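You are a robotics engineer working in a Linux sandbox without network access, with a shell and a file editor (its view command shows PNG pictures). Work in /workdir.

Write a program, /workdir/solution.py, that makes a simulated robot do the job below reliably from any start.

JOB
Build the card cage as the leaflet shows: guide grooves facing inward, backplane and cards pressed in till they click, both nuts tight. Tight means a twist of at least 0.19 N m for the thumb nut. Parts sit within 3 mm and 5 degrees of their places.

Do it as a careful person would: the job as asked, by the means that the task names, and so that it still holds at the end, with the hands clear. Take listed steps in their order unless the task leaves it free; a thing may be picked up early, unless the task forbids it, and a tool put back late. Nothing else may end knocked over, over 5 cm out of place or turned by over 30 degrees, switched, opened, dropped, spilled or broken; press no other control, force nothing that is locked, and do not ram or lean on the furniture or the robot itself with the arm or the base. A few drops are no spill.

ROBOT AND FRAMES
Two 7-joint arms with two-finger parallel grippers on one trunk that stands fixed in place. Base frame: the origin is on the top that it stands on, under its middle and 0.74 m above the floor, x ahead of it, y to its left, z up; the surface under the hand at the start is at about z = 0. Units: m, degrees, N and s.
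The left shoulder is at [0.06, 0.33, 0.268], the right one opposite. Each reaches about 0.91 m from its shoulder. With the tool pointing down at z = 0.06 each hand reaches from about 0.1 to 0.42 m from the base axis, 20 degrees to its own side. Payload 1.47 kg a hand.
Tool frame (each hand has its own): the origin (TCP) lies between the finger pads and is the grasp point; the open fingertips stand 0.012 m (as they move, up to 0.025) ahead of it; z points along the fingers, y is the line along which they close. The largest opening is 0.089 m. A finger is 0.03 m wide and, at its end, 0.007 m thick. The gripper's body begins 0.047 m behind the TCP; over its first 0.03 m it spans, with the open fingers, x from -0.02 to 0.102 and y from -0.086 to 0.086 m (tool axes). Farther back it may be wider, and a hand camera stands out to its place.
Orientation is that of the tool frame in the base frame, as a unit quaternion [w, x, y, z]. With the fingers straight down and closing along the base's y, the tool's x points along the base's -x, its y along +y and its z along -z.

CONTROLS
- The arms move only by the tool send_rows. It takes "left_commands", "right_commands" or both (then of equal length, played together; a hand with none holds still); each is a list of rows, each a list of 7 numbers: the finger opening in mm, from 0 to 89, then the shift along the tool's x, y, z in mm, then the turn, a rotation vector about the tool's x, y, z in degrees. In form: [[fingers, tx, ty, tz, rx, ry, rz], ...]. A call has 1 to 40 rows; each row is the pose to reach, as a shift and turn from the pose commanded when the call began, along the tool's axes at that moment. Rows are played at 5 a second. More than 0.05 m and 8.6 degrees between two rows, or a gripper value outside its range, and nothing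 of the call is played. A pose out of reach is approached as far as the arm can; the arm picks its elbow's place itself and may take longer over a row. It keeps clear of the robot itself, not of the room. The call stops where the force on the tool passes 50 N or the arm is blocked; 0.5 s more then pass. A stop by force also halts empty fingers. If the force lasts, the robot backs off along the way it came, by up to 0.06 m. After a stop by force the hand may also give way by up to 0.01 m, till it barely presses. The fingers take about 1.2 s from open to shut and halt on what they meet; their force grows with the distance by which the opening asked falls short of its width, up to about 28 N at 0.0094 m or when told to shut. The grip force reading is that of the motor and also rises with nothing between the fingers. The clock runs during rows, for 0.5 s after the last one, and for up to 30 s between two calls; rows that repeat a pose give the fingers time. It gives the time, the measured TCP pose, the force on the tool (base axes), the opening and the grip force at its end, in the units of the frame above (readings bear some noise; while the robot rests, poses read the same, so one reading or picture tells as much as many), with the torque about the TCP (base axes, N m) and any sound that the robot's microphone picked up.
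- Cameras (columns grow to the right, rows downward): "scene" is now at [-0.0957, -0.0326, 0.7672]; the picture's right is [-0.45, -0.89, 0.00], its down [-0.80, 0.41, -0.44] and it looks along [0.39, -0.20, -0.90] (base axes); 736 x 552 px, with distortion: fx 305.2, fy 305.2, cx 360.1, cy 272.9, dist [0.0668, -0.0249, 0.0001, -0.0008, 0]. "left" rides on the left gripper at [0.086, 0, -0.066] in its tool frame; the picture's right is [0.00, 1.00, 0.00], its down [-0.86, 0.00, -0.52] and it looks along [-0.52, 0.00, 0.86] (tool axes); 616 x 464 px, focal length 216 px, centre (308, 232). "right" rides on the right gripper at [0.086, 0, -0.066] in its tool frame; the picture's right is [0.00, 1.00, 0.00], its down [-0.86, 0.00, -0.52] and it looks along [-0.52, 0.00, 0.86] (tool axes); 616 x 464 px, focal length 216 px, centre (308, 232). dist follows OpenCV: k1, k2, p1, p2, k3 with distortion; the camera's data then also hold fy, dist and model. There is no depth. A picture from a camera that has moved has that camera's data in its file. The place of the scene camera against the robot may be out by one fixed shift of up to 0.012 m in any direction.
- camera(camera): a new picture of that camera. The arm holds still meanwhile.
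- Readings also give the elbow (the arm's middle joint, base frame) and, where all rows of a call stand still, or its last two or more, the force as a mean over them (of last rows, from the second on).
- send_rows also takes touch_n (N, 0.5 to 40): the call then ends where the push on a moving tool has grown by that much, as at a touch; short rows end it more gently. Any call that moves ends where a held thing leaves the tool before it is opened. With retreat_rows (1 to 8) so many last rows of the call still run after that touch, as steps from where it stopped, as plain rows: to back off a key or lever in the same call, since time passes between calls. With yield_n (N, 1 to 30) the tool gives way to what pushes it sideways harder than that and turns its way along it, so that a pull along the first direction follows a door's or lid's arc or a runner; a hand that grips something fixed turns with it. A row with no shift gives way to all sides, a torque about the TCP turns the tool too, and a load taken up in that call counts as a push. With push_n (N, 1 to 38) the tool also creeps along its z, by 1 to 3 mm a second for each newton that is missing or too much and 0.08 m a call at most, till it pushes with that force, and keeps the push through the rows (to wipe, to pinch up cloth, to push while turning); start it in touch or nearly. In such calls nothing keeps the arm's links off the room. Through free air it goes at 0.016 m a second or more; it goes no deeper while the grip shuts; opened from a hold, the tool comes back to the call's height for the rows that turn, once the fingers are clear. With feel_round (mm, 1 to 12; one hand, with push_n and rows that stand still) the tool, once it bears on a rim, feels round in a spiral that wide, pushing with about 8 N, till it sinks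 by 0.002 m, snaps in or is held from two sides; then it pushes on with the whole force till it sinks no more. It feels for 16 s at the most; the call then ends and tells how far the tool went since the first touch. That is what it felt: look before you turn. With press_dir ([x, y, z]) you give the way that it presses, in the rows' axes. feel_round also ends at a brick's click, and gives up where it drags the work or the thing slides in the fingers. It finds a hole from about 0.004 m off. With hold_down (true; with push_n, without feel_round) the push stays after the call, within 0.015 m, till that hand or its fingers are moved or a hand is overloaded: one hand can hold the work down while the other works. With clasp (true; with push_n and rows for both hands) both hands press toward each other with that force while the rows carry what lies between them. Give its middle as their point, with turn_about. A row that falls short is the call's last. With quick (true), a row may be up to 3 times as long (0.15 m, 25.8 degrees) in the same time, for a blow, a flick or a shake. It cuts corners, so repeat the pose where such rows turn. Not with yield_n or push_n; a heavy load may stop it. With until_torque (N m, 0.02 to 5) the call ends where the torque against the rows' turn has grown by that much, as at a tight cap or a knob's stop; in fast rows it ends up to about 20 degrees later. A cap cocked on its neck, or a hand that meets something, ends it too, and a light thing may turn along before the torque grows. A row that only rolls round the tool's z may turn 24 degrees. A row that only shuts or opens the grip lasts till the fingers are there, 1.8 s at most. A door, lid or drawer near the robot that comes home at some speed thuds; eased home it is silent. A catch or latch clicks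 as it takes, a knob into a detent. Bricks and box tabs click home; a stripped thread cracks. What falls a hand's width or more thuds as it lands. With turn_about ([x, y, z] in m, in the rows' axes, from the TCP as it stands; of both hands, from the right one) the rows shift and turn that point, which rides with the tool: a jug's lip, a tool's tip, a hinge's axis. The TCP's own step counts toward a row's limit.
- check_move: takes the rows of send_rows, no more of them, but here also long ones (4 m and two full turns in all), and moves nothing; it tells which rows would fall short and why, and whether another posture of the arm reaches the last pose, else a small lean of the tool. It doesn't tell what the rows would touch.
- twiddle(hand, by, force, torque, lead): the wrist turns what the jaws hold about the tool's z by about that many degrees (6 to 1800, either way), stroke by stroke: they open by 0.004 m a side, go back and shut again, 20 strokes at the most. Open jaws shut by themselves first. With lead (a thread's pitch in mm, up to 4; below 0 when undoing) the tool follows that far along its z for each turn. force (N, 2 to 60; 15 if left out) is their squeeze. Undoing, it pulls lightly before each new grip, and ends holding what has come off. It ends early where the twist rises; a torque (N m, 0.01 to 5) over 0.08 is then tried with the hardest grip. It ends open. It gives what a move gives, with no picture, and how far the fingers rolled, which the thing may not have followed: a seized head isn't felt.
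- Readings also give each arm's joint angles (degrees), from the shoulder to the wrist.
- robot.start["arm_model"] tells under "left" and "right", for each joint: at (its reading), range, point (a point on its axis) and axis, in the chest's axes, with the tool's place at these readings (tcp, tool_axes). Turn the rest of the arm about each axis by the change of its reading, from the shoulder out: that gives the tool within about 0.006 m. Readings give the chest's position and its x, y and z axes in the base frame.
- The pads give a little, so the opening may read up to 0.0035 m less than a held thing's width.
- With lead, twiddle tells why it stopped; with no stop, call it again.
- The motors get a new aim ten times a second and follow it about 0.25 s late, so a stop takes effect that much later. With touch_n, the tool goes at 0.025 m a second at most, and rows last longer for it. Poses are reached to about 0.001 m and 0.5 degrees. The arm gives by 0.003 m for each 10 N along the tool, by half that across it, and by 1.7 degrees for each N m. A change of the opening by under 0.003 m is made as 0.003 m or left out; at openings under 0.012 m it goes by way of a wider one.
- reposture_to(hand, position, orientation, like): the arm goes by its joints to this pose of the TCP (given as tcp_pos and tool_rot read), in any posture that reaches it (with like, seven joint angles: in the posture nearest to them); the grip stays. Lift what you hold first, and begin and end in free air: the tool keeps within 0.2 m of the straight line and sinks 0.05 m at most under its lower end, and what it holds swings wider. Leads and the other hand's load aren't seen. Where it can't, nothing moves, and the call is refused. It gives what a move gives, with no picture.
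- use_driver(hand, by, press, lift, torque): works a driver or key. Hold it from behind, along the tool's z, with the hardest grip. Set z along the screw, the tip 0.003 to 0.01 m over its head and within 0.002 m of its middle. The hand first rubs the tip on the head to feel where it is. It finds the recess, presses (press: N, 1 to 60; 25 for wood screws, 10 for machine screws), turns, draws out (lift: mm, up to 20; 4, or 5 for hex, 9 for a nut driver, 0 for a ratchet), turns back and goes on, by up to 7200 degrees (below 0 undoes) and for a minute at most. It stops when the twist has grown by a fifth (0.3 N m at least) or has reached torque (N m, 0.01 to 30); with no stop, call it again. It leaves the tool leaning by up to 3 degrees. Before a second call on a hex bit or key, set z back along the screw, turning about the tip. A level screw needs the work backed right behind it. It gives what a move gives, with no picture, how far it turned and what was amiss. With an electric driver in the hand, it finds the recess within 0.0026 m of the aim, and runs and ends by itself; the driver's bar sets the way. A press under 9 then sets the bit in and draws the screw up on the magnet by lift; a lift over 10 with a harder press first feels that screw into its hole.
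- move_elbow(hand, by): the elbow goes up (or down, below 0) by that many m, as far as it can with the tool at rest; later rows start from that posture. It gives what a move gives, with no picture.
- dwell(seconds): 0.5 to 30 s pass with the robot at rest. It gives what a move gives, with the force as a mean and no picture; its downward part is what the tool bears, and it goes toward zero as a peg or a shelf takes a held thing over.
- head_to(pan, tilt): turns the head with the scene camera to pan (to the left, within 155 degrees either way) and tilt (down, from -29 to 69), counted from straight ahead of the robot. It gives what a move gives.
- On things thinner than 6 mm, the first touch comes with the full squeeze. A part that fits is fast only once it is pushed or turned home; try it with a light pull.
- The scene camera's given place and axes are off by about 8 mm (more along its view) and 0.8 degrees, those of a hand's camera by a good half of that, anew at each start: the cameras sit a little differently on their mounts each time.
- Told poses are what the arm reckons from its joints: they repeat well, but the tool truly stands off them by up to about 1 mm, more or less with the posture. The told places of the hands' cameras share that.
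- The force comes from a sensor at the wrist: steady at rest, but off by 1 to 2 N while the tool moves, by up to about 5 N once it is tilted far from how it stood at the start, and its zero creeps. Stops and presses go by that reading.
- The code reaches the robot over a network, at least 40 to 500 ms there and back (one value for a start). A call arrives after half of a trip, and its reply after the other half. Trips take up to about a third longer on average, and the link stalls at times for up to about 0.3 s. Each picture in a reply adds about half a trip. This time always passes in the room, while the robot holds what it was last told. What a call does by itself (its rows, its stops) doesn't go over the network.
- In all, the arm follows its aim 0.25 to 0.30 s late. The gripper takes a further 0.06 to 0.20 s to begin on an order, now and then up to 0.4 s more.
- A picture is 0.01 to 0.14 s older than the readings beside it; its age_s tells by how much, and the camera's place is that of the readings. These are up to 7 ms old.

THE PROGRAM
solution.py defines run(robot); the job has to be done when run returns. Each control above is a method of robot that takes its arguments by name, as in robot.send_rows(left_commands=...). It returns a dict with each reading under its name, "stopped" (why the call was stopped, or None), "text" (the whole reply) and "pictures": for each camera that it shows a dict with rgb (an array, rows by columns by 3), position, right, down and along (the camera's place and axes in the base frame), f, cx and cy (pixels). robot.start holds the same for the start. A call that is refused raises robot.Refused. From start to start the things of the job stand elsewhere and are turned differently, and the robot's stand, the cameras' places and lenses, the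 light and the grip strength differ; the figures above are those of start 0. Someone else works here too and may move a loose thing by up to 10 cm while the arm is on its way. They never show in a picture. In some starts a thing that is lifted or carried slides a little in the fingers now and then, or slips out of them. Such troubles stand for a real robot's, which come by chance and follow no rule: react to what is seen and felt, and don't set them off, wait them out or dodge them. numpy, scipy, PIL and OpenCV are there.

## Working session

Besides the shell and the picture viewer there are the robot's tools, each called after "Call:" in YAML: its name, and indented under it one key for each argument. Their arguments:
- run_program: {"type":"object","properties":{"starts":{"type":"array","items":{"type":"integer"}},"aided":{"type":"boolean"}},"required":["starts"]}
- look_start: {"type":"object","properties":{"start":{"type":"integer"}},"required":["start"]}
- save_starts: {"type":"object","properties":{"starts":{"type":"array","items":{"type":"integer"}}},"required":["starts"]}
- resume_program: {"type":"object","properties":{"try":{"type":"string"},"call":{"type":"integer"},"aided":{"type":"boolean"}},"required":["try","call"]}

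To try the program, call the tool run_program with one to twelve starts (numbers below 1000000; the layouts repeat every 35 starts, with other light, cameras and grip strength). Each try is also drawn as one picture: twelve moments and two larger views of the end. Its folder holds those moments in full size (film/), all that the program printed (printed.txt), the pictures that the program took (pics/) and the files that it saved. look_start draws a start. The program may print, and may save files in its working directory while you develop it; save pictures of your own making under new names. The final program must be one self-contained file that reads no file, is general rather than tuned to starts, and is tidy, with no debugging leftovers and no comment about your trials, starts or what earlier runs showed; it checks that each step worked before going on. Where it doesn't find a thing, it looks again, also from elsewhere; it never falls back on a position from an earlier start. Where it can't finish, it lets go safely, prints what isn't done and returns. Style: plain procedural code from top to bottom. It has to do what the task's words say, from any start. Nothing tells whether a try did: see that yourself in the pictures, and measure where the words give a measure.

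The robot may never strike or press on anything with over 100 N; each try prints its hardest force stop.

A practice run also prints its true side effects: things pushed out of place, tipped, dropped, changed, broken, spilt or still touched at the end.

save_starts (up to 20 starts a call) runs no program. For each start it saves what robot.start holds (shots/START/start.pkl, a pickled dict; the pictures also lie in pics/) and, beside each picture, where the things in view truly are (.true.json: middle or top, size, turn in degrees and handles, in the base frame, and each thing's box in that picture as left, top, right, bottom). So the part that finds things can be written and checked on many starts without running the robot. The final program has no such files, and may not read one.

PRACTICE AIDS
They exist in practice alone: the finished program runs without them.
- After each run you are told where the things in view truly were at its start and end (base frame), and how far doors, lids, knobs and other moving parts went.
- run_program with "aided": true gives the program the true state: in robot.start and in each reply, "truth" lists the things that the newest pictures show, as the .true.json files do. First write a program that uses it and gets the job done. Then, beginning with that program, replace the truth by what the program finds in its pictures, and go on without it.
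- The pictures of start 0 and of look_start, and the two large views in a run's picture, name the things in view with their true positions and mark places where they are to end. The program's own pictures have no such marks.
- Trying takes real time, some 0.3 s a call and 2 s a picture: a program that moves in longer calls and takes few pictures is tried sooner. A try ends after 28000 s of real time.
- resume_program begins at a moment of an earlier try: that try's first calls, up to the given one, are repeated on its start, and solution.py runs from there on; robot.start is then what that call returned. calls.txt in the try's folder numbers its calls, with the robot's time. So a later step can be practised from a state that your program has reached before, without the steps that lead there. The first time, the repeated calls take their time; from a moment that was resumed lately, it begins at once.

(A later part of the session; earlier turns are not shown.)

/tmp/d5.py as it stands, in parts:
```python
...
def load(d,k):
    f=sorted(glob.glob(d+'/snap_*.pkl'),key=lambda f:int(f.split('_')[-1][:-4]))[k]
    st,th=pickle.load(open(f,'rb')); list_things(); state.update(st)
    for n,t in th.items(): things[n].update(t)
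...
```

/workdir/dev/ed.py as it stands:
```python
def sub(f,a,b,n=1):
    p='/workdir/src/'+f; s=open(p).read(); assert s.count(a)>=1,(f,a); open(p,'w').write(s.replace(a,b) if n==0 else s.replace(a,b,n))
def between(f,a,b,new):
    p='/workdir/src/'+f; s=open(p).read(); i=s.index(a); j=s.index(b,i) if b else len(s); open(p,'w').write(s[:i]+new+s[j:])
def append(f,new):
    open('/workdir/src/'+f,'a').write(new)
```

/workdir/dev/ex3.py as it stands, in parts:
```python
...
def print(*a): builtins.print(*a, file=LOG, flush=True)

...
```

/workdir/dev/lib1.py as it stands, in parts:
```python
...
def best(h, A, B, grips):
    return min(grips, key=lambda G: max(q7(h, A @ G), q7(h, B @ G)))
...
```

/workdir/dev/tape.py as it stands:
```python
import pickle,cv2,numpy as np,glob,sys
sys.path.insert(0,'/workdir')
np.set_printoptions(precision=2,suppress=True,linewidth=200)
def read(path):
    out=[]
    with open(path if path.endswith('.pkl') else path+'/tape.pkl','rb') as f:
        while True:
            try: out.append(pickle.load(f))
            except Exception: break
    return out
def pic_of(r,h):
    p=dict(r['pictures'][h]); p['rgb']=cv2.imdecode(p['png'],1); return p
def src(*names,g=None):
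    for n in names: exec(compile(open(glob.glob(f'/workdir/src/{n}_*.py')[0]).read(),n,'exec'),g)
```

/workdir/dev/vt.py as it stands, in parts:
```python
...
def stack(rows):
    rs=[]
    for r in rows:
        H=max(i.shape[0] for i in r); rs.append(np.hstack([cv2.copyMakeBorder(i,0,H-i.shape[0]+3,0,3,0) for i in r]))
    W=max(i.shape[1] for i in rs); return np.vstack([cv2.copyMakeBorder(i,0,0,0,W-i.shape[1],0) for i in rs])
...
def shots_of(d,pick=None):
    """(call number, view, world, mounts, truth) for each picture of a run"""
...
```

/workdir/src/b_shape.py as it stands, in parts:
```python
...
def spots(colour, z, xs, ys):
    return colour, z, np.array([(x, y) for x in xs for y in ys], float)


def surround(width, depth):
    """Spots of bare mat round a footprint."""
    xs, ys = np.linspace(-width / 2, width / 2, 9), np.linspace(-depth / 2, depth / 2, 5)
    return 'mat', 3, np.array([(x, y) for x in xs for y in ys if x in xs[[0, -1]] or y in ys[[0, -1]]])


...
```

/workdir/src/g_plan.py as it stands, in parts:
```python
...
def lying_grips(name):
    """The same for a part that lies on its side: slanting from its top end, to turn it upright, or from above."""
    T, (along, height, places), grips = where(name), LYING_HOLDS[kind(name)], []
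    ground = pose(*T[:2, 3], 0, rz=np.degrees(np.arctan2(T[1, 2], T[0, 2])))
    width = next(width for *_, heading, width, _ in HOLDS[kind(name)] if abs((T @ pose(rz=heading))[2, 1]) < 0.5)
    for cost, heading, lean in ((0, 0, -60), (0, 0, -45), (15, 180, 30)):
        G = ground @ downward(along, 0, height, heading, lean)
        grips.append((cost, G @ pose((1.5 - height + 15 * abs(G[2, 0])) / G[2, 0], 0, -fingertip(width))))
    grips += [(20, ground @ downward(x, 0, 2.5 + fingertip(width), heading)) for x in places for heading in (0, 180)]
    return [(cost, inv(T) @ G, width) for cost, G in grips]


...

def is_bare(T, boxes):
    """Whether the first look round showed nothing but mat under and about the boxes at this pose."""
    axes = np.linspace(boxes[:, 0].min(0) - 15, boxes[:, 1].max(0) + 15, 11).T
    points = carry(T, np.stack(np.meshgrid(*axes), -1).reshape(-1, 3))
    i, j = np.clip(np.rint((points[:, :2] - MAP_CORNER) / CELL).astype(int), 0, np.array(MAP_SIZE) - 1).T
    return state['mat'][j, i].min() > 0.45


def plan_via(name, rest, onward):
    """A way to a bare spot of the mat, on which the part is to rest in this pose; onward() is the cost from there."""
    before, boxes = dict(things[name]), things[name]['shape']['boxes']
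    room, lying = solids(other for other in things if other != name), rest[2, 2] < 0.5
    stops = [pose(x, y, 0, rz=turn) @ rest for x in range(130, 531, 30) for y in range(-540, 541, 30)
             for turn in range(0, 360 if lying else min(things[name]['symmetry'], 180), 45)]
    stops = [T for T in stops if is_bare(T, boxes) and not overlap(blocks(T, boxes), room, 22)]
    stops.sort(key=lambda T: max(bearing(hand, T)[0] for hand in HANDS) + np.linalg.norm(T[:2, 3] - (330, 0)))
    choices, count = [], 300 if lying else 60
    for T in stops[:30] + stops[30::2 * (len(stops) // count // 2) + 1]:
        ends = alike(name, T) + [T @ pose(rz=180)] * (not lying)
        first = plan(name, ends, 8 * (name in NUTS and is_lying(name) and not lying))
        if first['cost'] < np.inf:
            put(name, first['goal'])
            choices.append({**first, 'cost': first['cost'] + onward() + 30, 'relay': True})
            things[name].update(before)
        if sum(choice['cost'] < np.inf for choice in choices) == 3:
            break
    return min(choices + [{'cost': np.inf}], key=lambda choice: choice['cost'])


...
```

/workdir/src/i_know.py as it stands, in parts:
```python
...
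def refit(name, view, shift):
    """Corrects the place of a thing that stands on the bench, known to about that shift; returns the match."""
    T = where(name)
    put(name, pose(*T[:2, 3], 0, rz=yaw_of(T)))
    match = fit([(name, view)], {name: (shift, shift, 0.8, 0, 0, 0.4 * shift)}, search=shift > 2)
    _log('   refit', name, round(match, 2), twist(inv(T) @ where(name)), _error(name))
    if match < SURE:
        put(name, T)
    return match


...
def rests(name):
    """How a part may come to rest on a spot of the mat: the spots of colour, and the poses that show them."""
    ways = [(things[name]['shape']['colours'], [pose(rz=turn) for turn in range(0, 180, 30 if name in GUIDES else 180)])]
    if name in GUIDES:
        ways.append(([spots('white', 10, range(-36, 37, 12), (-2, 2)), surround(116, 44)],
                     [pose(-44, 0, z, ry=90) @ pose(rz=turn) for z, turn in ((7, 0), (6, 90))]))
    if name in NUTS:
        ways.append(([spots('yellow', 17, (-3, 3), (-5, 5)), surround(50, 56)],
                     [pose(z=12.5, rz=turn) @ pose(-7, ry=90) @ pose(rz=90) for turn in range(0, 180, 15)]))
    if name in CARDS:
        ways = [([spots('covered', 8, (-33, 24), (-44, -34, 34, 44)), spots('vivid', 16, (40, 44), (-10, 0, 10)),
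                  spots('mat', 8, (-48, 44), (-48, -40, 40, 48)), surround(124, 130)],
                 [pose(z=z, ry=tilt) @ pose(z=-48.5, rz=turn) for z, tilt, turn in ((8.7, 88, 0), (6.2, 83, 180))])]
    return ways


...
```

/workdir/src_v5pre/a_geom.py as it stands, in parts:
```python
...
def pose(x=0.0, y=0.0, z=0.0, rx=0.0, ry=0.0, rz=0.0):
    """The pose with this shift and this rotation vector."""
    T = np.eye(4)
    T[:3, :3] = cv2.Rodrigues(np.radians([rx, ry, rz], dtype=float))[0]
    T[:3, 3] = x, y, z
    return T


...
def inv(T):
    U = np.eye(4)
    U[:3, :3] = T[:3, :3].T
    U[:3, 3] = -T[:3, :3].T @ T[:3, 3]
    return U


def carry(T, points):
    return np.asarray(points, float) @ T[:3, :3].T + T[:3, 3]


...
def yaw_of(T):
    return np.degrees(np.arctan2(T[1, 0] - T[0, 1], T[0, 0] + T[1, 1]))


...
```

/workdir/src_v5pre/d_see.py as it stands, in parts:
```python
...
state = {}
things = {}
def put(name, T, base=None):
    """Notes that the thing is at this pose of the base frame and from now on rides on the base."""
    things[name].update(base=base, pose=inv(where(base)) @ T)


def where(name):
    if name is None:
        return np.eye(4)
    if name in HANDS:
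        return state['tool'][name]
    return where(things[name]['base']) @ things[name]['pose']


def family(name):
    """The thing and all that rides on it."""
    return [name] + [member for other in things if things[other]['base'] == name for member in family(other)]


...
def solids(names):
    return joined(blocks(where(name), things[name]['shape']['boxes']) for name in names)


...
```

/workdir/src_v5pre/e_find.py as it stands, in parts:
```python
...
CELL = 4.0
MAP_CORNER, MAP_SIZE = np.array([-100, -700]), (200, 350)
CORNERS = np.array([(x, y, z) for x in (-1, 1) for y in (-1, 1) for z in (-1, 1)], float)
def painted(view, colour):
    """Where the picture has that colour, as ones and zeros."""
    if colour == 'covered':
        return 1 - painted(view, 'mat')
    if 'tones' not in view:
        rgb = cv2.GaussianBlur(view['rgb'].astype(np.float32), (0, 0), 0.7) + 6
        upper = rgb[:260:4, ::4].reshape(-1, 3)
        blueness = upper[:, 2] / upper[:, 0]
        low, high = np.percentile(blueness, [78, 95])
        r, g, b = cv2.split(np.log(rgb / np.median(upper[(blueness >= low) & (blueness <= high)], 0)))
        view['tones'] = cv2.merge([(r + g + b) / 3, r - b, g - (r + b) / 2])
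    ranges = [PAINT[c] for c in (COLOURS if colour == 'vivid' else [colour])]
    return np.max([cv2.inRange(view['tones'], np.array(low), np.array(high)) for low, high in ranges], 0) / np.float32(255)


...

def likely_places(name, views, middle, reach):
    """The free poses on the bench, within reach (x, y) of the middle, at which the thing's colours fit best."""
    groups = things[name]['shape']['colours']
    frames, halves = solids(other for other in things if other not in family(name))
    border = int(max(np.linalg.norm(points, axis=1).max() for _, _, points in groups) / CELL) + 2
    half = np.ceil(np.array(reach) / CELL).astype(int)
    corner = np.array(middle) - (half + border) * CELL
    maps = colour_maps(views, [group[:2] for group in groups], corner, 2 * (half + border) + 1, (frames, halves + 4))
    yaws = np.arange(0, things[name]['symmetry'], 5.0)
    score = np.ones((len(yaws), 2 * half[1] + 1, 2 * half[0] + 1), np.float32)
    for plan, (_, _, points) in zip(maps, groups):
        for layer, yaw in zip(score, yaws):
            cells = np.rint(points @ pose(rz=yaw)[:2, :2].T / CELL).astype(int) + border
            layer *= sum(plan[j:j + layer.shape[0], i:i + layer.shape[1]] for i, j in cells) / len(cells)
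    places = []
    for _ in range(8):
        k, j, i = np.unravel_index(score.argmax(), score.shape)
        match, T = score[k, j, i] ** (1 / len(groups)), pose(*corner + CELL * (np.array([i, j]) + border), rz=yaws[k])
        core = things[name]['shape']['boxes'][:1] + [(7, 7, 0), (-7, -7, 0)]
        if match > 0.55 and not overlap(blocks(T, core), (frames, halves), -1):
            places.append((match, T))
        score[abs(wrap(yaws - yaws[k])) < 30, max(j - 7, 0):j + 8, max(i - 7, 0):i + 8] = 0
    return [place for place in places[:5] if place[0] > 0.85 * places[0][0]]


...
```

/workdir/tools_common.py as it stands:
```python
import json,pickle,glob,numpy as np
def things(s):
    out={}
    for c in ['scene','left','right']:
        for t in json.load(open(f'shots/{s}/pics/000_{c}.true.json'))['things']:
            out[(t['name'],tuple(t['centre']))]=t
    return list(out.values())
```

```bash
cd /workdir && cat dev/vt.py; cat dev/exp_drop2.py; cat dev/ed.py; ls dev
```

```text
# offline vision test helpers
from tape import *
import time,os
src(*sorted({os.path.basename(f)[0] for f in glob.glob('/workdir/src/[a-z]_*.py')}),g=globals())
def _error(n): return ''
def _snap(n): pass
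def _skip(n): pass
LOG=[]
def _log(*a): LOG.append(' '.join(map(str,a)))
from tools_common import things as truth_of
def views_of(d):
    V=[];gap={'left':89,'right':89}
    for n,a,r in read(d):
        if isinstance(r,str): continue
        if n=='camera': V.append(make_view(a['camera'],pic_of(r,a['camera']),gap[a['camera']]))
        elif 'left_finger_gap' in r: gap={h:r[h+'_finger_gap']*1000 for h in HANDS}
    return V
def reset():
    things.clear(); state.update(mount={h:np.eye(4) for h in HANDS},tool={h:np.eye(4) for h in HANDS})
def add(name,sh,T,base=None): things[name]={'shape':sh,'pose':T,'base':base}
def truth(s):
    tt=truth_of(s); out={}
    P=lambda t:pose(t['centre'][0]*1000,t['centre'][1]*1000,0,rz=t['yaw'])
    g=[t for t in tt if t['name']=='card guide']; out['nuts']=[P(t) for t in tt if t['name']=='thumb nut']
    for t in tt:
        k={'cage chassis':'cage','backplane':'board','hold-down bar':'bar'}.get(t['name'])
        if k: out[k]=P(t)@pose(rz=90*(k=='bar'))
        if t['name']=='blue card': out['rack']=P(t)@pose(-66)
    yaw=g[0]['yaw']; L=np.array([inv(pose(rz=yaw))@P(t) for t in g])[:,:2,3]; out['holder']=pose(rz=yaw)@pose(*(L.max(0)+L.min(0))/2)
    return out
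def draw(view,names,s=1,im=None):
    im=cv2.resize(view['rgb'][:,:,::-1],None,fx=s,fy=s,interpolation=cv2.INTER_CUBIC) if im is None else im; allp=[]
    for n in names:
        sm=visible_edges(n,view)
        if not len(sm[0]): continue
        w,o,_,_=trace(view,where(n),sm,2); ok=((w>0)&(abs(o)<0.9)).any(1); px=project(view,carry(inv(eye(view))@where(n),sm[0])); allp.append(px)
        for u,k in zip(px,ok): cv2.circle(im,tuple(((u+0.5)*s*16-8).astype(int)),10,(0,255,0) if k else (0,0,255),-1,cv2.LINE_AA,4)
    view['px']=np.concatenate(allp) if allp else np.zeros((1,2))
    return im
def crop(view,im,s,m=10):
    lo=np.maximum(view['px'].min(0)-m,0)*s; hi=(view['px'].max(0)+m)*s
    return im[int(lo[1]):int(hi[1]),int(lo[0]):int(hi[0])][::-1,::-1].copy()
def stack(rows):
    rs=[]
    for r in rows:
        H=max(i.shape[0] for i in r); rs.append(np.hstack([cv2.copyMakeBorder(i,0,H-i.shape[0]+3,0,3,0) for i in r]))
    W=max(i.shape[1] for i in rs); return np.vstack([cv2.copyMakeBorder(i,0,0,0,W-i.shape[1],0) for i in rs])
def old_view(f,gap=89):
    d=pickle.load(open(f,'rb')); h={'l':'left','r':'right'}[f.split('v_')[-1][0]]
    d.setdefault('cx',308); d.setdefault('cy',232); return make_view(h,d,gap)
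def mount9():
    D=pickle.load(open('/workdir/dev/D9.pkl','rb')); state['mount'].update(left=D['l'].copy(),right=D['r'].copy())
def shots_of(d,pick=None):
    """(call number, view, world, mounts, truth) for each picture of a run"""
    V=[];gap={'left':89,'right':89};k=0;off={h:[] for h in HANDS}
    for n,a,r in read(d):
        if isinstance(r,str): continue
        if n=='camera':
            h=a['camera']
            if pick and not pick(k,r): 
                p=r['pictures'][h]; c=np.eye(4); c[:3,:3]=np.array([p[x] for x in ('right','down','along')]).T; c[:3,3]=np.array(p['position'])*1000
                off[h].append(np.array(last[h+'_tcp_pos'])*1000-(c@inv(MOUNT))[:3,3]); k+=1; continue
            v=make_view(h,pic_of(r,h),gap[h]); off[h].append(np.array(last[h+'_tcp_pos'])*1000-v['tool'][:3,3])
            if int(d.split('/')[-1][:3])>=15:
                for key in ('camera','tool'): v[key]=moved(v[key],np.mean(off[h][-12:],0))
            V.append(dict(n=k,view=v,world=r['world'][0],mount=r['world'][1],truth=r.get('truth'),run=d))
        elif 'left_finger_gap' in r: gap={h:r[h+'_finger_gap']*1000 for h in HANDS}; last=r
        k+=1
    return V
def restore(s):
    if not things: list_things()
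    for n,(b,T) in s['world'].items():
        if n in things: things[n].update(base=b,pose=T.copy())
    state.update(mount={h:T.copy() for h,T in s['mount'].items()},tool={h:pose(z=9000) for h in HANDS},parked=set()); state['tool'][s['view']['hand']]=s['view']['tool']; state['reply']={s['view']['hand']+'_finger_gap':s['view']['gap']/1000}


# ---- experiment: the robot's hand is opened in transit, as a stand-in for a slip
_DROPS = {'backplane': 10, 'guide 1': 25, 'red card': 12, 'blue card': 15, 'yellow card': 8, 'first nut': 20, 'second nut': 25, 'bar': 12}
_place = place
def place(hand, name):
    if name not in _DROPS:
        return _place(hand, name)
    push = _DROPS.pop(name); rng = np.random.default_rng(len(_DROPS) + int(state['home'][0]))
    room = solids(n for n in things if n != name); big = box(0, 0, 0, 50, 90, 90)[None]
    stops = [pose(x, y) for x in range(100, 601, 20) for y in range(-620, 621, 20)]
    stops = [T for T in stops if is_bare(T, big) and not overlap(blocks(T, big), room, 30) and 270 < bearing(hand, T)[0] < 500 and abs(bearing(hand, T)[1]) < 85]
    if not stops:
        return _place(hand, name)
    T = stops[rng.integers(len(stops))]
    U = raised(upright(hand, *bearing(hand, T), 100), loaded_hand(hand))
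    go(hand, U)
    a = rng.uniform(0, 6.28); d = np.array([np.cos(a), np.sin(a), 0]) * push
    rows = [[0.0 if k < 1 else state['way']['width'] + 20, *twist(inv(U) @ moved(U, d * (k + 1)) @ pose(rx=push / 12 * (k + 1), rz=push / 5 * (k + 1))).tolist()] for k in range(4)]
    use('send_rows', **{hand + '_commands': rows}); state['aim'][hand] = reading(hand); state['gap'][hand] = rows[-1][0]
    _log('DROPPED', name, T[:2, 3])
    raise RuntimeError('dropped for the experiment')
def attempt(step, name):
    _snap(name) if step is install else 0
    for failures in range(4):
        try:
            if failures: recover(name, failures)
            step(name); return True
        except RuntimeError as trouble:
            print(f'{name}: {str(trouble)[:60]}'); _log('TROUBLE', name, trouble)
            if 'no hand' in str(trouble) or 'not found' in str(trouble): break
    for h in set(HANDS) - state['parked']: clear_hand(h)
    if things[name]['base'] == 'spot': put(name, where(name))
    return name != 'backplane'
def sub(f,a,b,n=1):
    p='/workdir/src/'+f; s=open(p).read(); assert s.count(a)>=1,(f,a); open(p,'w').write(s.replace(a,b) if n==0 else s.replace(a,b,n))
def between(f,a,b,new):
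    p='/workdir/src/'+f; s=open(p).read(); i=s.index(a); j=s.index(b,i) if b else len(s); open(p,'w').write(s[:i]+new+s[j:])
def append(f,new):
    open('/workdir/src/'+f,'a').write(new)
D9.pkl
W010.pkl
cal010.pkl
close.pkl
drops.pkl
ed.py
ex1.py
ex2.py
ex3.py
ex4.py
ex5.py
ex6.py
exp_drop.py
exp_drop2.py
fit_cage.py
fit_rest.py
kin0.py
kin1.py
lg.sh
lib0.py
lib1.py
mk_held.py
mont.py
pfit.py
probe.py
probe2.py
probe3.py
probe4.py
sum.py
survey0.py
sweep.py
t_bundle.py
t_find.py
t_fing.py
t_lying.py
t_plan.py
t_probe.py
t_resid.py
t_slides.py
t_when.py
tap.py
tape.py
vis0.py
vt.py
```

```bash
cd /workdir/dev && cat > /tmp/a.py <<'E'
import sys; sys.path.insert(0,'/workdir/dev')
from vt import *
S=shots_of('/workdir/runs/030_start68',lambda k,r:112<k<125)
ims=[s['view']['rgb'][:,:,::-1] for s in S]; print([s['n'] for s in S])
cv2.imwrite('/tmp/v.png',np.vstack([np.hstack(ims[:2]),np.hstack(ims[2:4])]))
for t in (S[0]['truth']['things'] if isinstance(S[0]['truth'],dict) else S[0]['truth']):
    if 'guide' in t['name']: print(t)
E
python3 /tmp/a.py | cut -c1-300
```

```text
[114, 116, 118, 120, 122, 124]
{'name': 'card guide', 'centre': [0.349, 0.505, 0.048], 'size': [0.014, 0.012, 0.088], 'yaw': 90.0, 'tilt': 0, 'foot_top_z': [0.004, 0.092]}
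{'name': 'card guide', 'centre': [0.376, 0.363, 0.01], 'size': [0.014, 0.012, 0.088], 'yaw': -176.0, 'tilt': 90, 'foot_top_z': [0.004, 0.016]}
{'name': 'card guide', 'centre': [0.319, 0.157, 0.053], 'size': [0.014, 0.012, 0.088], 'yaw': 125.0, 'tilt': 0, 'foot_top_z': [0.009, 0.097]}
{'name': 'card guide', 'centre': [0.342, 0.125, 0.053], 'size': [0.014, 0.012, 0.088], 'yaw': 125.0, 'tilt': 0, 'foot_top_z': [0.009, 0.097]}
{'name': 'card guide', 'centre': [0.401, 0.505, 0.048], 'size': [0.014, 0.012, 0.088], 'yaw': -90.0, 'tilt': 0, 'foot_top_z': [0.004, 0.092]}
{'name': 'card guide', 'centre': [0.401, 0.465, 0.048], 'size': [0.014, 0.012, 0.088], 'yaw': -90.0, 'tilt': 0, 'foot_top_z': [0.004, 0.092]}
{'name': 'card guide', 'centre': [0.401, 0.425, 0.048], 'size': [0.014, 0.012, 0.088], 'yaw': -90.0, 'tilt': 0, 'foot_top_z': [0.004, 0.092]}
{'name': 'card guide', 'centre': [0.401, 0.385, 0.048], 'size': [0.014, 0.012, 0.088], 'yaw': -90.0, 'tilt': 0, 'foot_top_z': [0.004, 0.092]}
```

View /tmp/v.png

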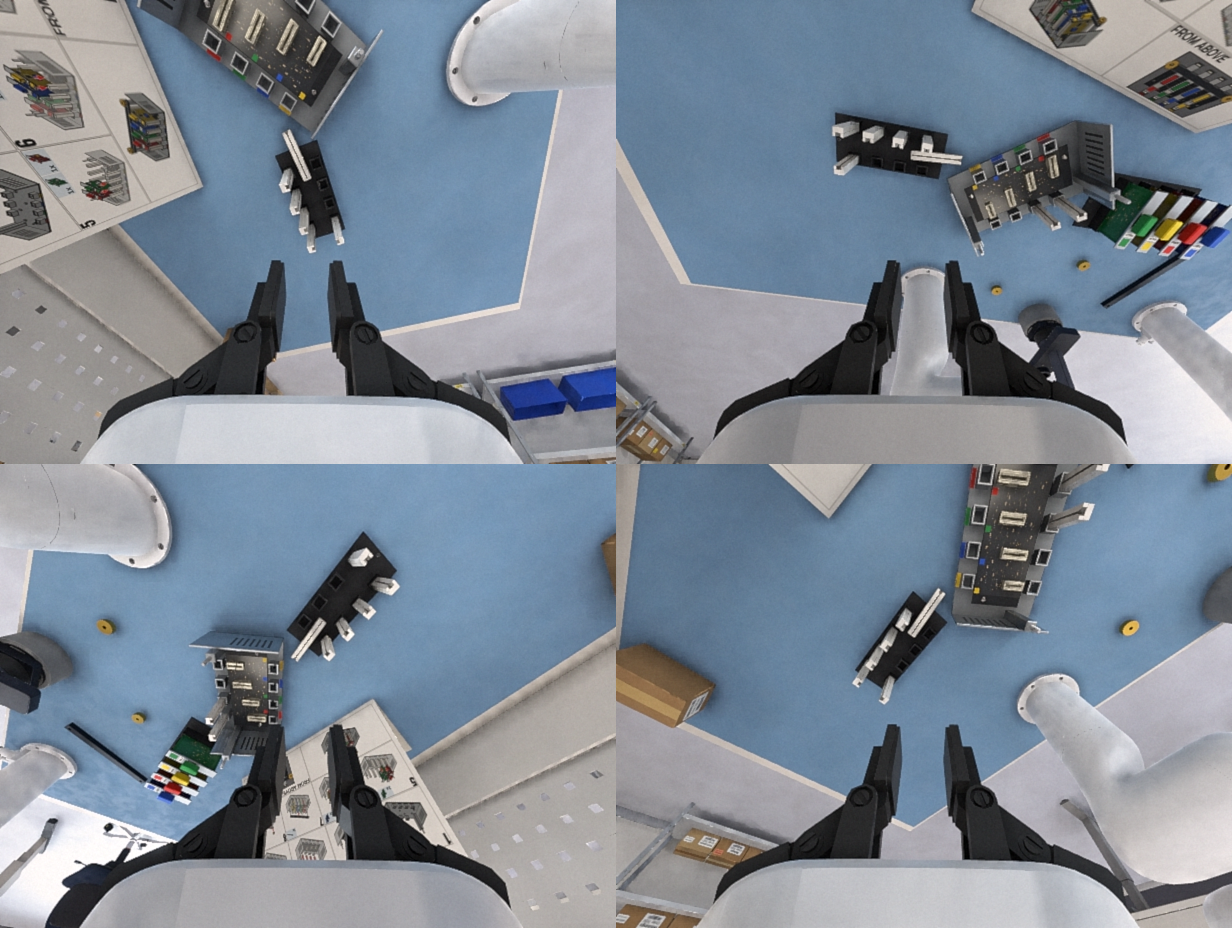

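```bash
cd /workdir && for d in runs/01[4-9]_* runs/02[0-3]_* runs/030_*; do [ -f $d/log.txt ] && awk -v d=$d '/^====/{p=$2" "$3} /left the tool/ && /^  \[/{match($0,/p=\[[^]]*\]/); print d, p, $1,$2,$3, substr($0,RSTART,RLENGTH), ($0 ~ /thud/ ? "thud":"")}' $d/log.txt; done | cut -c6-
```

```text
015_start0 backplane at [42] 90s send p=[162.5  61.7 136.1] 
015_start15 bar at [770] 1198s repo p=[125.3 -85.3 347.8] thud
015_start6 yellow card [304] 424s send p=[ 582.5 -376.2  249.1] 
017_start0 green card [233] 365s send p=[ 344.4 -434.4  221.4] 
017_start3 backplane at [42] 85s send p=[128.2 117.6 139. ] 
017_start3 red card [242] 397s send p=[ 294.9 -372.2  202.5] 
022_start40 backplane at [48] 102s send p=[159.6 611.8 176.8] 
022_start47 backplane at [42] 90s send p=[188.1  88.4 178.8] 
022_start52 guide 3 [108] 183s send p=[539.3 329.1 221. ] 
023_start60 first nut [312] 454s repo p=[ 387.3 -225.3  227.7] thud
023_start66 guide 7 [181] 339s repo p=[ 350.1 -161.8  255.6] thud
030_start58 bar at [322] 482s send p=[ 211.8 -193.8  125.8] 
030_start58 bar at [367] 565s send p=[ 212.4 -194.4  178.7] 
030_start60 backplane at [42] 84s send p=[218.4 351.5 140. ] 
030_start67 bar at [286] 460s send p=[ 182.6 -169.1  136.5] 
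030_start68 guide 3 [98] 193s repo p=[361.5 378.4 242.4] thud
030_start70 bar at [326] 573s repo p=[ 145.9 -572.5  179.8] thud
```

```bash
cd /workdir && awk '/==== bar/,/==== first nut/' runs/030_start58/log.txt | cut -c1-170 | head -90
```

```text
==== bar at call 309
PLAN bar left 29 [  0.   -40.    28.45 127.28 127.28  -0.  ] (585.1, -74.6) (387.6, -45.7) 
  [310] 461s repo r  p=[ 201.1 -175.3  329.8] F=[0.3, 0.5, 0.0] M=[-0.09, 0.05, 0.01] g=25.9  
  [311] 465s repo r  p=[   5.4 -532.3  329.7] F=[0.2, 0.4, 0.0] M=[-0.07, 0.05, 0.0] g=25.9  
  [312] 467s repo r  p=[ -38.7 -697.5  329.8] F=[-0.1, 0.6, -0.3] M=[-0.1, 0.01, 0.0] g=25.9  
  [313] 468s repo l  p=[  5.7 532.9 330.4] F=[-0.5, -0.7, -0.8] M=[0.08, -0.07, 0.02] g=28.5  
  [314] 473s repo l  p=[118.4 127.8 330.3] F=[-0.4, -0.6, -0.8] M=[0.08, -0.05, 0.02] g=28.5  
  [315] 475s repo l  p=[ 212.9 -194.2  174.6] F=[-0.7, -0.7, -0.6] M=[0.1, -0.1, 0.02] g=28.5  
  [316] camera left 
   refit bar 0.95 [ 0.43  1.07 -0.69  0.05  0.12 -0.1 ] TRUE-EST [ 0.4 -1.1  0.5] yaw -179.5 tilt 0
   cand bar [ 214.95 -228.62    4.52] 0.89 0.8
  [317] 476s send l  p=[ 212.2 -195.3  174.4] F=[-0.6, -0.5, -0.6] M=[0.07, -0.08, 0.02] g=28.5  
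  [318] 477s send l  p=[ 212.  -195.7   48.4] F=[-0.4, -0.3, -0.6] M=[0.06, -0.06, 0.02] g=28.5  
  [319] camera left 
   refit bar 0.99 [ 0.06 -0.74 -0.42  0.   -0.    0.03] TRUE-EST [ 0.3 -0.4  1. ] yaw -179.5 tilt 0
  [320] 479s send l {'touch_n': 5} p=[ 211.9 -194.    27.2] F=[-0.6, -0.5, -0.8] M=[0.06, -0.07, 0.02] g=28.5  
  [321] 481s send l  p=[ 211.9 -194.    27.2] F=[-0.5, 0.1, -0.6] M=[-0.1, -0.04, -0.01] g=15.9  
  [322] 482s send l  p=[ 211.8 -193.8  125.8] F=[-0.5, -0.3, -0.9] M=[0.05, -0.07, 0.02] g=0.0 STOP stopped in row 5 (left hand): the held thing left the tool; the comman
TROUBLE bar stopped in row 5 (left hand): the held thing left the tool; the commanded pose is now the measured one
  [323] 484s send l  p=[ 211.9 -193.8  125.8] F=[-0.4, -0.8, -0.6] M=[0.1, -0.06, 0.03] g=0.0  
LOST bar [ 215.13 -234.16   97.63    0.25    0.01 -175.54]
  [324] 485s send l  p=[ 211.9 -193.8  125.8] F=[-0.4, -0.8, -0.7] M=[0.11, -0.05, 0.02] g=25.9  
  [325] 487s send l  p=[ 211.5 -193.9  174.7] F=[-0.9, -0.2, -1.1] M=[0.02, -0.12, 0.01] g=25.9  
  [326] 490s repo l  p=[330.9  52.9 329.8] F=[-0.2, -0.7, -1.0] M=[0.1, -0.02, 0.02] g=25.9  
  [327] camera left 
  [328] 493s repo l  p=[331.3  52.7 329.6] F=[-0.4, -0.5, -0.8] M=[0.08, -0.05, 0.02] g=25.9  
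  [329] camera left 
  [330] 497s repo l  p=[330.8  53.2 329.9] F=[-0.4, -0.7, -1.1] M=[0.1, -0.05, 0.01] g=25.9  
  [331] camera left 
   refit cage 0.72 [-0.45 -0.98 -0.52  0.    0.   -0.09] TRUE-EST [ 0.5  1.1 -0.9] yaw 0.3 tilt 0
   refit cage 0.69 [-0.55  0.3   0.23 -0.   -0.   -0.04] TRUE-EST [ 1.   0.8 -1.1] yaw 0.3 tilt 0
   refit cage 0.68 [ 0.22 -0.47 -0.15  0.   -0.    0.01] TRUE-EST [ 0.8  1.2 -0.9] yaw 0.3 tilt 0
   locate bar cage 0.09 [-0.74 -0.14 -0.09 -0.18 -0.14 -0.22] TRUE-EST [-244.1  187.  -102.7] yaw -100.5 tilt 0
   locate bar cage 0.11 [-3.49 -3.85  7.14 -0.42 -0.48  0.2 ] TRUE-EST [-240.6  192.9 -107.6] yaw -100.9 tilt 0
   locate bar cage 0.11 [-2.29  2.42 12.19  3.06 -0.1  -0.81] TRUE-EST [-244.3  175.4 -125.3] yaw -99.9 tilt 0
  [332] 500s repo l  p=[206.1 179.7 329.6] F=[-0.2, -0.7, -0.9] M=[0.12, -0.02, 0.02] g=25.9  
  [333] 504s repo l  p=[  5.  532.6 329.5] F=[-0.6, -0.4, -0.6] M=[0.06, -0.07, 0.01] g=25.9  
  [334] 506s repo l  p=[-38.8 697.  329.4] F=[-0.5, -0.6, -1.3] M=[0.09, -0.07, 0.01] g=25.9  
  [335] 507s repo r  p=[   6.  -532.2  329.5] F=[0.4, 0.2, 0.0] M=[-0.03, 0.07, 0.0] g=25.9  
  [336] 511s repo r  p=[ 238.3 -219.4  330.1] F=[0.3, 0.1, -0.1] M=[-0.03, 0.06, 0.01] g=25.9  
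  [337] 514s repo r  p=[ 273.2 -198.7  329.9] F=[0.3, 0.1, -0.2] M=[-0.03, 0.06, 0.01] g=25.9  
  [338] camera right 
  [339] 517s repo r  p=[ 272.8 -198.3  330.7] F=[0.2, 0.2, 0.1] M=[-0.03, 0.05, 0.0] g=25.9  
  [340] camera right 
  [341] 521s repo r  p=[ 272.8 -198.8  330.3] F=[0.4, 0.0, 0.1] M=[0.0, 0.07, 0.01] g=25.9  
  [342] camera right 
   rest bar [0.94] [ 215.13 -234.16 -175.  ]
   rest bar [0.94] [ 215.13 -234.16    5.  ]
  [343] 525s repo r  p=[ 246.3 -231.7  168.4] F=[0.3, 0.2, -0.1] M=[-0.05, 0.04, 0.01] g=25.9  
  [344] 526s send r  p=[ 246.  -231.5   83. ] F=[0.3, 0.4, 0.1] M=[-0.08, 0.06, 0.01] g=69.6  
  [345] camera right 
  [346] 528s send r  p=[ 246.4 -231.7  168.2] F=[0.5, 0.1, -0.2] M=[-0.03, 0.07, 0.0] g=69.6  
  [347] 531s repo r  p=[ 214.4 -204.3  168.6] F=[0.4, 0.2, -0.1] M=[-0.04, 0.08, 0.0] g=69.6  
  [348] 532s send r  p=[ 214.  -204.2  122.7] F=[0.4, 0.2, -0.1] M=[-0.05, 0.07, 0.01] g=69.6  
  [349] camera right 
  [350] 534s send r  p=[ 214.4 -204.7  168.9] F=[0.6, 0.6, -0.4] M=[-0.08, 0.1, 0.0] g=69.6  
  [351] 538s repo r  p=[ 219.3 -264.2  168.9] F=[0.2, 0.3, -0.1] M=[-0.05, 0.04, 0.0] g=69.6  
  [352] 539s send r  p=[ 219.1 -264.   162.7] F=[0.4, 0.3, 0.1] M=[-0.06, 0.08, 0.01] g=69.6  
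  [353] camera right 
  [354] 540s send r  p=[ 219.  -263.9  168.5] F=[0.3, 0.1, -0.1] M=[-0.03, 0.05, 0.0] g=69.6  
   rest bar [0.96] [ 216.26 -233.97 -175.41]
FOUND bar [ 216.43 -234.01    0.55   -0.35    0.13 -175.4 ] TRUE-EST [ 0.5 -0.1 -0.5] yaw -179.6 tilt 0
PLAN bar left 29 [  -0.     40.     28.45 -127.28  127.28    0.  ] (585.3, -74.5) (388.2, -45.8) 
  [355] 544s repo r  p=[ 253.8 -250.1  330.2] F=[0.4, 0.1, 0.2] M=[-0.02, 0.07, 0.01] g=69.6  
  [356] 547s repo r  p=[   5.6 -532.7  330. ] F=[0.5, 0.0, 0.2] M=[-0.01, 0.09, 0.0] g=69.6  
  [357] 549s repo r  p=[ -38.4 -697.3  329.5] F=[0.0, 0.1, 0.0] M=[-0.03, 0.02, 0.0] g=69.6  
  [358] 550s repo l  p=[  5.6 532.7 329.8] F=[-0.3, -0.6, -0.8] M=[0.09, -0.02, 0.01] g=25.9  
  [359] 554s repo l  p=[118.4 128.6 330.5] F=[-0.2, -0.8, -0.9] M=[0.11, -0.04, 0.02] g=25.9  
  [360] 557s repo l  p=[ 213.1 -194.5  174.7] F=[-0.2, -0.4, -0.8] M=[0.06, -0.02, 0.03] g=25.9  
  [361] 558s send l  p=[ 213.2 -194.3  174.8] F=[-0.2, -0.5, -1.0] M=[0.06, -0.03, 0.01] g=30.0  
  [362] 559s send l  p=[ 213.2 -194.    49. ] F=[-0.2, -0.7, -0.7] M=[0.09, -0.02, 0.0] g=30.0  
  [363] camera left 
   refit spot 0.99 [ 0.98  0.27 -1.51  0.09  0.22 -0.13] 
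   rider bar 0.98 [-0.    0.1  -0.07 -0.06 -0.    0.  ] TRUE-EST [0.6 0.2 1. ] yaw 0.5 tilt 0
  [364] 561s send l {'touch_n': 5} p=[ 212.3 -194.6   27.1] F=[-0.4, -0.6, -0.7] M=[0.09, -0.06, 0.02] g=30.0  
  [365] 562s send l  p=[ 212.2 -194.6   27.1] F=[-0.2, -0.7, -0.5] M=[0.03, -0.04, 0.02] g=15.9  
  [366] 564s send l  p=[ 211.7 -194.3  178.5] F=[-0.6, -0.9, -0.9] M=[0.14, -0.07, 0.01] g=11.1  heard: thud
TROUBLE bar the left hand has no proper hold
  [367] 565s send l  p=[ 212.4 -194.4  178.7] F=[-0.5, -0.8, -0.6] M=[0.13, -0.05, 0.01] g=0.0 STOP stopped in row 1 (left hand): the held thing left the tool; the comman
TROUBLE bar stopped in row 1 (left hand): the held thing left the tool; the commanded pose is now the measured one
  [368] 566s send l  p=[ 212.4 -194.4  178.6] F=[-0.5, -0.9, -0.7] M=[0.14, -0.06, 0.01] g=0.0  
LOST bar [ 215.53 -234.06  150.47   -0.06   -0.09    4.46]
  [369] 568s send l  p=[ 212.4 -194.4  178.6] F=[-0.5, -0.9, -0.6] M=[0.13, -0.05, 0.01] g=25.9  
  [370] 571s repo l  p=[330.7  51.3 330.5] F=[-0.4, -0.7, -0.5] M=[0.1, -0.04, 0.01] g=25.9  
  [371] camera left 
  [372] 574s repo l  p=[330.4  51.1 330.3] F=[-0.4, -1.2, -0.9] M=[0.17, -0.05, 0.01] g=25.9  
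  [373] camera left 
  [374] 578s repo l  p=[330.   51.8 329.5] F=[-0.4, -0.4, -1.1] M=[0.05, -0.04, 0.02] g=25.9  
  [375] camera left 
   refit cage 0.67 [ 0.35  0.64 -0.25 -0.    0.    0.04] TRUE-EST [ 0.4  0.6 -0.7] yaw 0.3 tilt 0
```

```bash
cd /workdir && cp -r src src_v6 && cat > /tmp/a.py <<'E'
import sys; sys.path.insert(0,'/workdir/dev')
from vt import *
ims=[]
for s in (68,66,72,73,55,74):
    f=sorted(glob.glob(f'/workdir/runs/030_start{s}/snap_*.pkl'),key=lambda f:int(f.split('_')[-1][:-4]))[0]
    st,th=pickle.load(open(f,'rb')); m=st['mat']
    known=(m>0.12).astype(np.float32); sh=cv2.blur(known,(61,61),borderType=cv2.BORDER_REPLICATE); own=cv2.erode(known,np.ones((5,5),np.uint8))
    im=np.dstack([np.clip(m,0,1)*255]*3); ok=(sh>0.85)&(own>0); im[...,1]=np.where(ok,im[...,1]*0.6+100,im[...,1]*0.6)
    ims.append(im.astype(np.uint8).transpose(1,0,2)[::-1,::-1])
cv2.imwrite('/tmp/v.png',stack([ims[:3],ims[3:]]))
E
python3 /tmp/a.py
```

```text
(no output)
```

View /tmp/v.png

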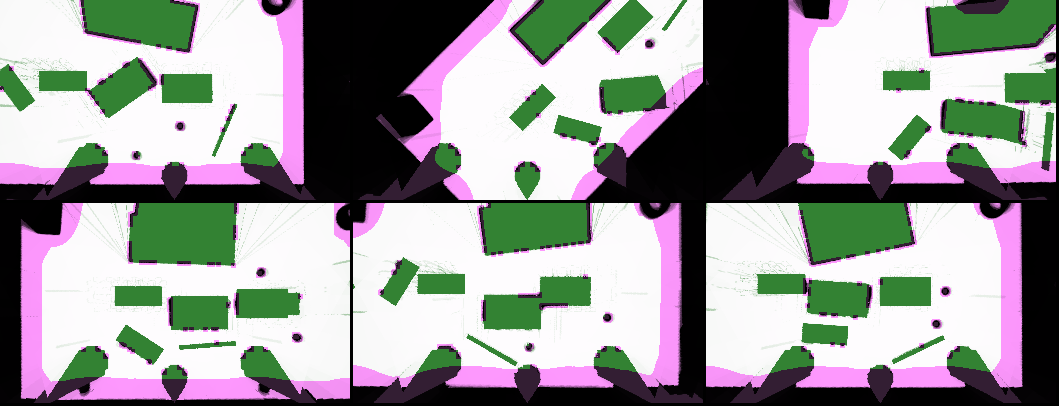

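```bash
cd /workdir && cat > /tmp/e.py <<'E'
import sys; sys.path.insert(0,'/workdir/dev')
from ed import *
sub('e_find.py',"MAP_CORNER, MAP_SIZE = np.array([-100, -700]), (200, 350)","MAP_CORNER, MAP_SIZE = np.array([-200, -1000]), (290, 500)")
sub('e_find.py',"""    if colour == 'covered':
        return 1 - painted(view, 'mat')
""","""    if colour.startswith('not '):
        return 1 - painted(view, colour[4:])
""")
for f in ('f_world.py','i_know.py'): sub(f,"'covered'","'not mat'",0)
sub('e_find.py','''def likely_places(name, views, middle, reach):
    """The free poses on the bench, within reach (x, y) of the middle, at which the thing's colours fit best."""
    groups = things[name]['shape']['colours']
    frames, halves = solids(other for other in things if other not in family(name))
''','''def likely_places(name, views, middle, reach, ignored=()):
    """The free poses on the bench, within reach (x, y) of the middle, at which the thing's colours fit best."""
    groups = things[name]['shape']['colours']
    frames, halves = solids(other for other in things if other not in (*family(name), *ignored))
''')
sub('b_shape.py','''def surround(width, depth):
    """Spots of bare mat round a footprint."""''','''def surround(width, depth, colour='mat', z=3):
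    """Spots round a footprint."""''')
sub('b_shape.py',"return 'mat', 3, np.array([(x, y) for x in xs for y in ys if","return colour, z, np.array([(x, y) for x in xs for y in ys if")
between('g_plan.py','def is_bare(','def plan_via(','''def mat_about(T, boxes, margin):
    """How surely the first look round showed mat at points under and about the boxes; 0.2 where the kit hid it."""
    axes = np.linspace(boxes[:, 0].min(0) - margin, boxes[:, 1].max(0) + margin, 11).T
    points = carry(T, np.stack(np.meshgrid(*axes), -1).reshape(-1, 3))
    i, j = np.clip(np.rint((points[:, :2] - MAP_CORNER) / CELL).astype(int), 0, np.array(MAP_SIZE) - 1).T
    return state['mat'][j, i]


def is_bare(T, boxes):
    return mat_about(T, boxes, 15).min() > 0.45


def is_open(T):
    """Whether a hand may come down at this place: clear of the mat's border and of all that isn't part of the kit."""
    return (mat_about(T, np.zeros((1, 2, 3)), 110) > 0.12).mean() > 0.85


''')
sub('g_plan.py','''    ground = pose(*T[:2, 3], 0, rz=np.degrees(np.arctan2(T[1, 2], T[0, 2])))
''','''    ground = where('spot' if things[name]['base'] == 'spot' else None)
    U = inv(ground) @ T
    ground = ground @ pose(*U[:2, 3], 0, rz=np.degrees(np.arctan2(U[1, 2], U[0, 2])))
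''')
sub('i_know.py','''    T = where(name)
    put(name, pose(*T[:2, 3], 0, rz=yaw_of(T)))
''','''    T = where(name)
    put(name, T if name == 'spot' else pose(*T[:2, 3], 0, rz=yaw_of(T)))
''')
sub('i_know.py','''        ways.append(([spots('white', 10, range(-36, 37, 12), (-2, 2)), surround(116, 44)],
                     [pose(-44, 0, z, ry=90) @ pose(rz=turn) for z, turn in ((7, 0), (6, 90))]))
''','''        lying = [pose(-44, 0, z, ry=90) @ pose(rz=turn) for z, turn in ((7, 0), (6, 90))]
        ways += [([spots('white', 10 + z, range(-36, 37, 12), (-2, 2)), surround(116, 36, 'not white', 10 + z)], lying, z)
                 for z in (0, 5, 15)]
''')
E
python3 /tmp/e.py; grep -n "def twist" -A8 src/a_geom.py; sed -n 1,56p src/a_geom.py
```

```text
19:def twist(T):
20-    """Shift and rotation vector of a pose: the inverse of pose()."""
21-    return np.r_[T[:3, 3], np.degrees(Rotation.from_matrix(T[:3, :3]).as_rotvec())]
22-
23-
24-def inv(T):
25-    U = np.eye(4)
26-    U[:3, :3] = T[:3, :3].T
27-    U[:3, 3] = -T[:3, :3].T @ T[:3, 3]
import cv2
import numpy as np
from scipy.optimize import linear_sum_assignment
from scipy.spatial.transform import Rotation

HANDS = ('left', 'right')


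# ---------------------------------------------------------------- frames (mm, degrees, 4 x 4 poses)

def pose(x=0.0, y=0.0, z=0.0, rx=0.0, ry=0.0, rz=0.0):
    """The pose with this shift and this rotation vector."""
    T = np.eye(4)
    T[:3, :3] = cv2.Rodrigues(np.radians([rx, ry, rz], dtype=float))[0]
    T[:3, 3] = x, y, z
    return T


def twist(T):
    """Shift and rotation vector of a pose: the inverse of pose()."""
    return np.r_[T[:3, 3], np.degrees(Rotation.from_matrix(T[:3, :3]).as_rotvec())]


def inv(T):
    U = np.eye(4)
    U[:3, :3] = T[:3, :3].T
    U[:3, 3] = -T[:3, :3].T @ T[:3, 3]
    return U


def carry(T, points):
    return np.asarray(points, float) @ T[:3, :3].T + T[:3, 3]


def moved(T, shift):
    """The pose shifted along the base axes."""
    U = T.copy()
    U[:3, 3] += shift
    return U


def wrap(angle):
    return (angle + 180.0) % 360.0 - 180.0


def yaw_of(T):
    return np.degrees(np.arctan2(T[1, 0] - T[0, 1], T[0, 0] + T[1, 1]))


def unit(v):
    return v / (np.linalg.norm(v, axis=-1, keepdims=True) + 1e-12)


def downward(x, y, z, heading, lean=0.0):
    """Tool pointing down, its camera looking toward the heading; lean swings the fingers toward it."""
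    return pose(x, y, z, rz=heading) @ pose(ry=180.0 - lean)
```

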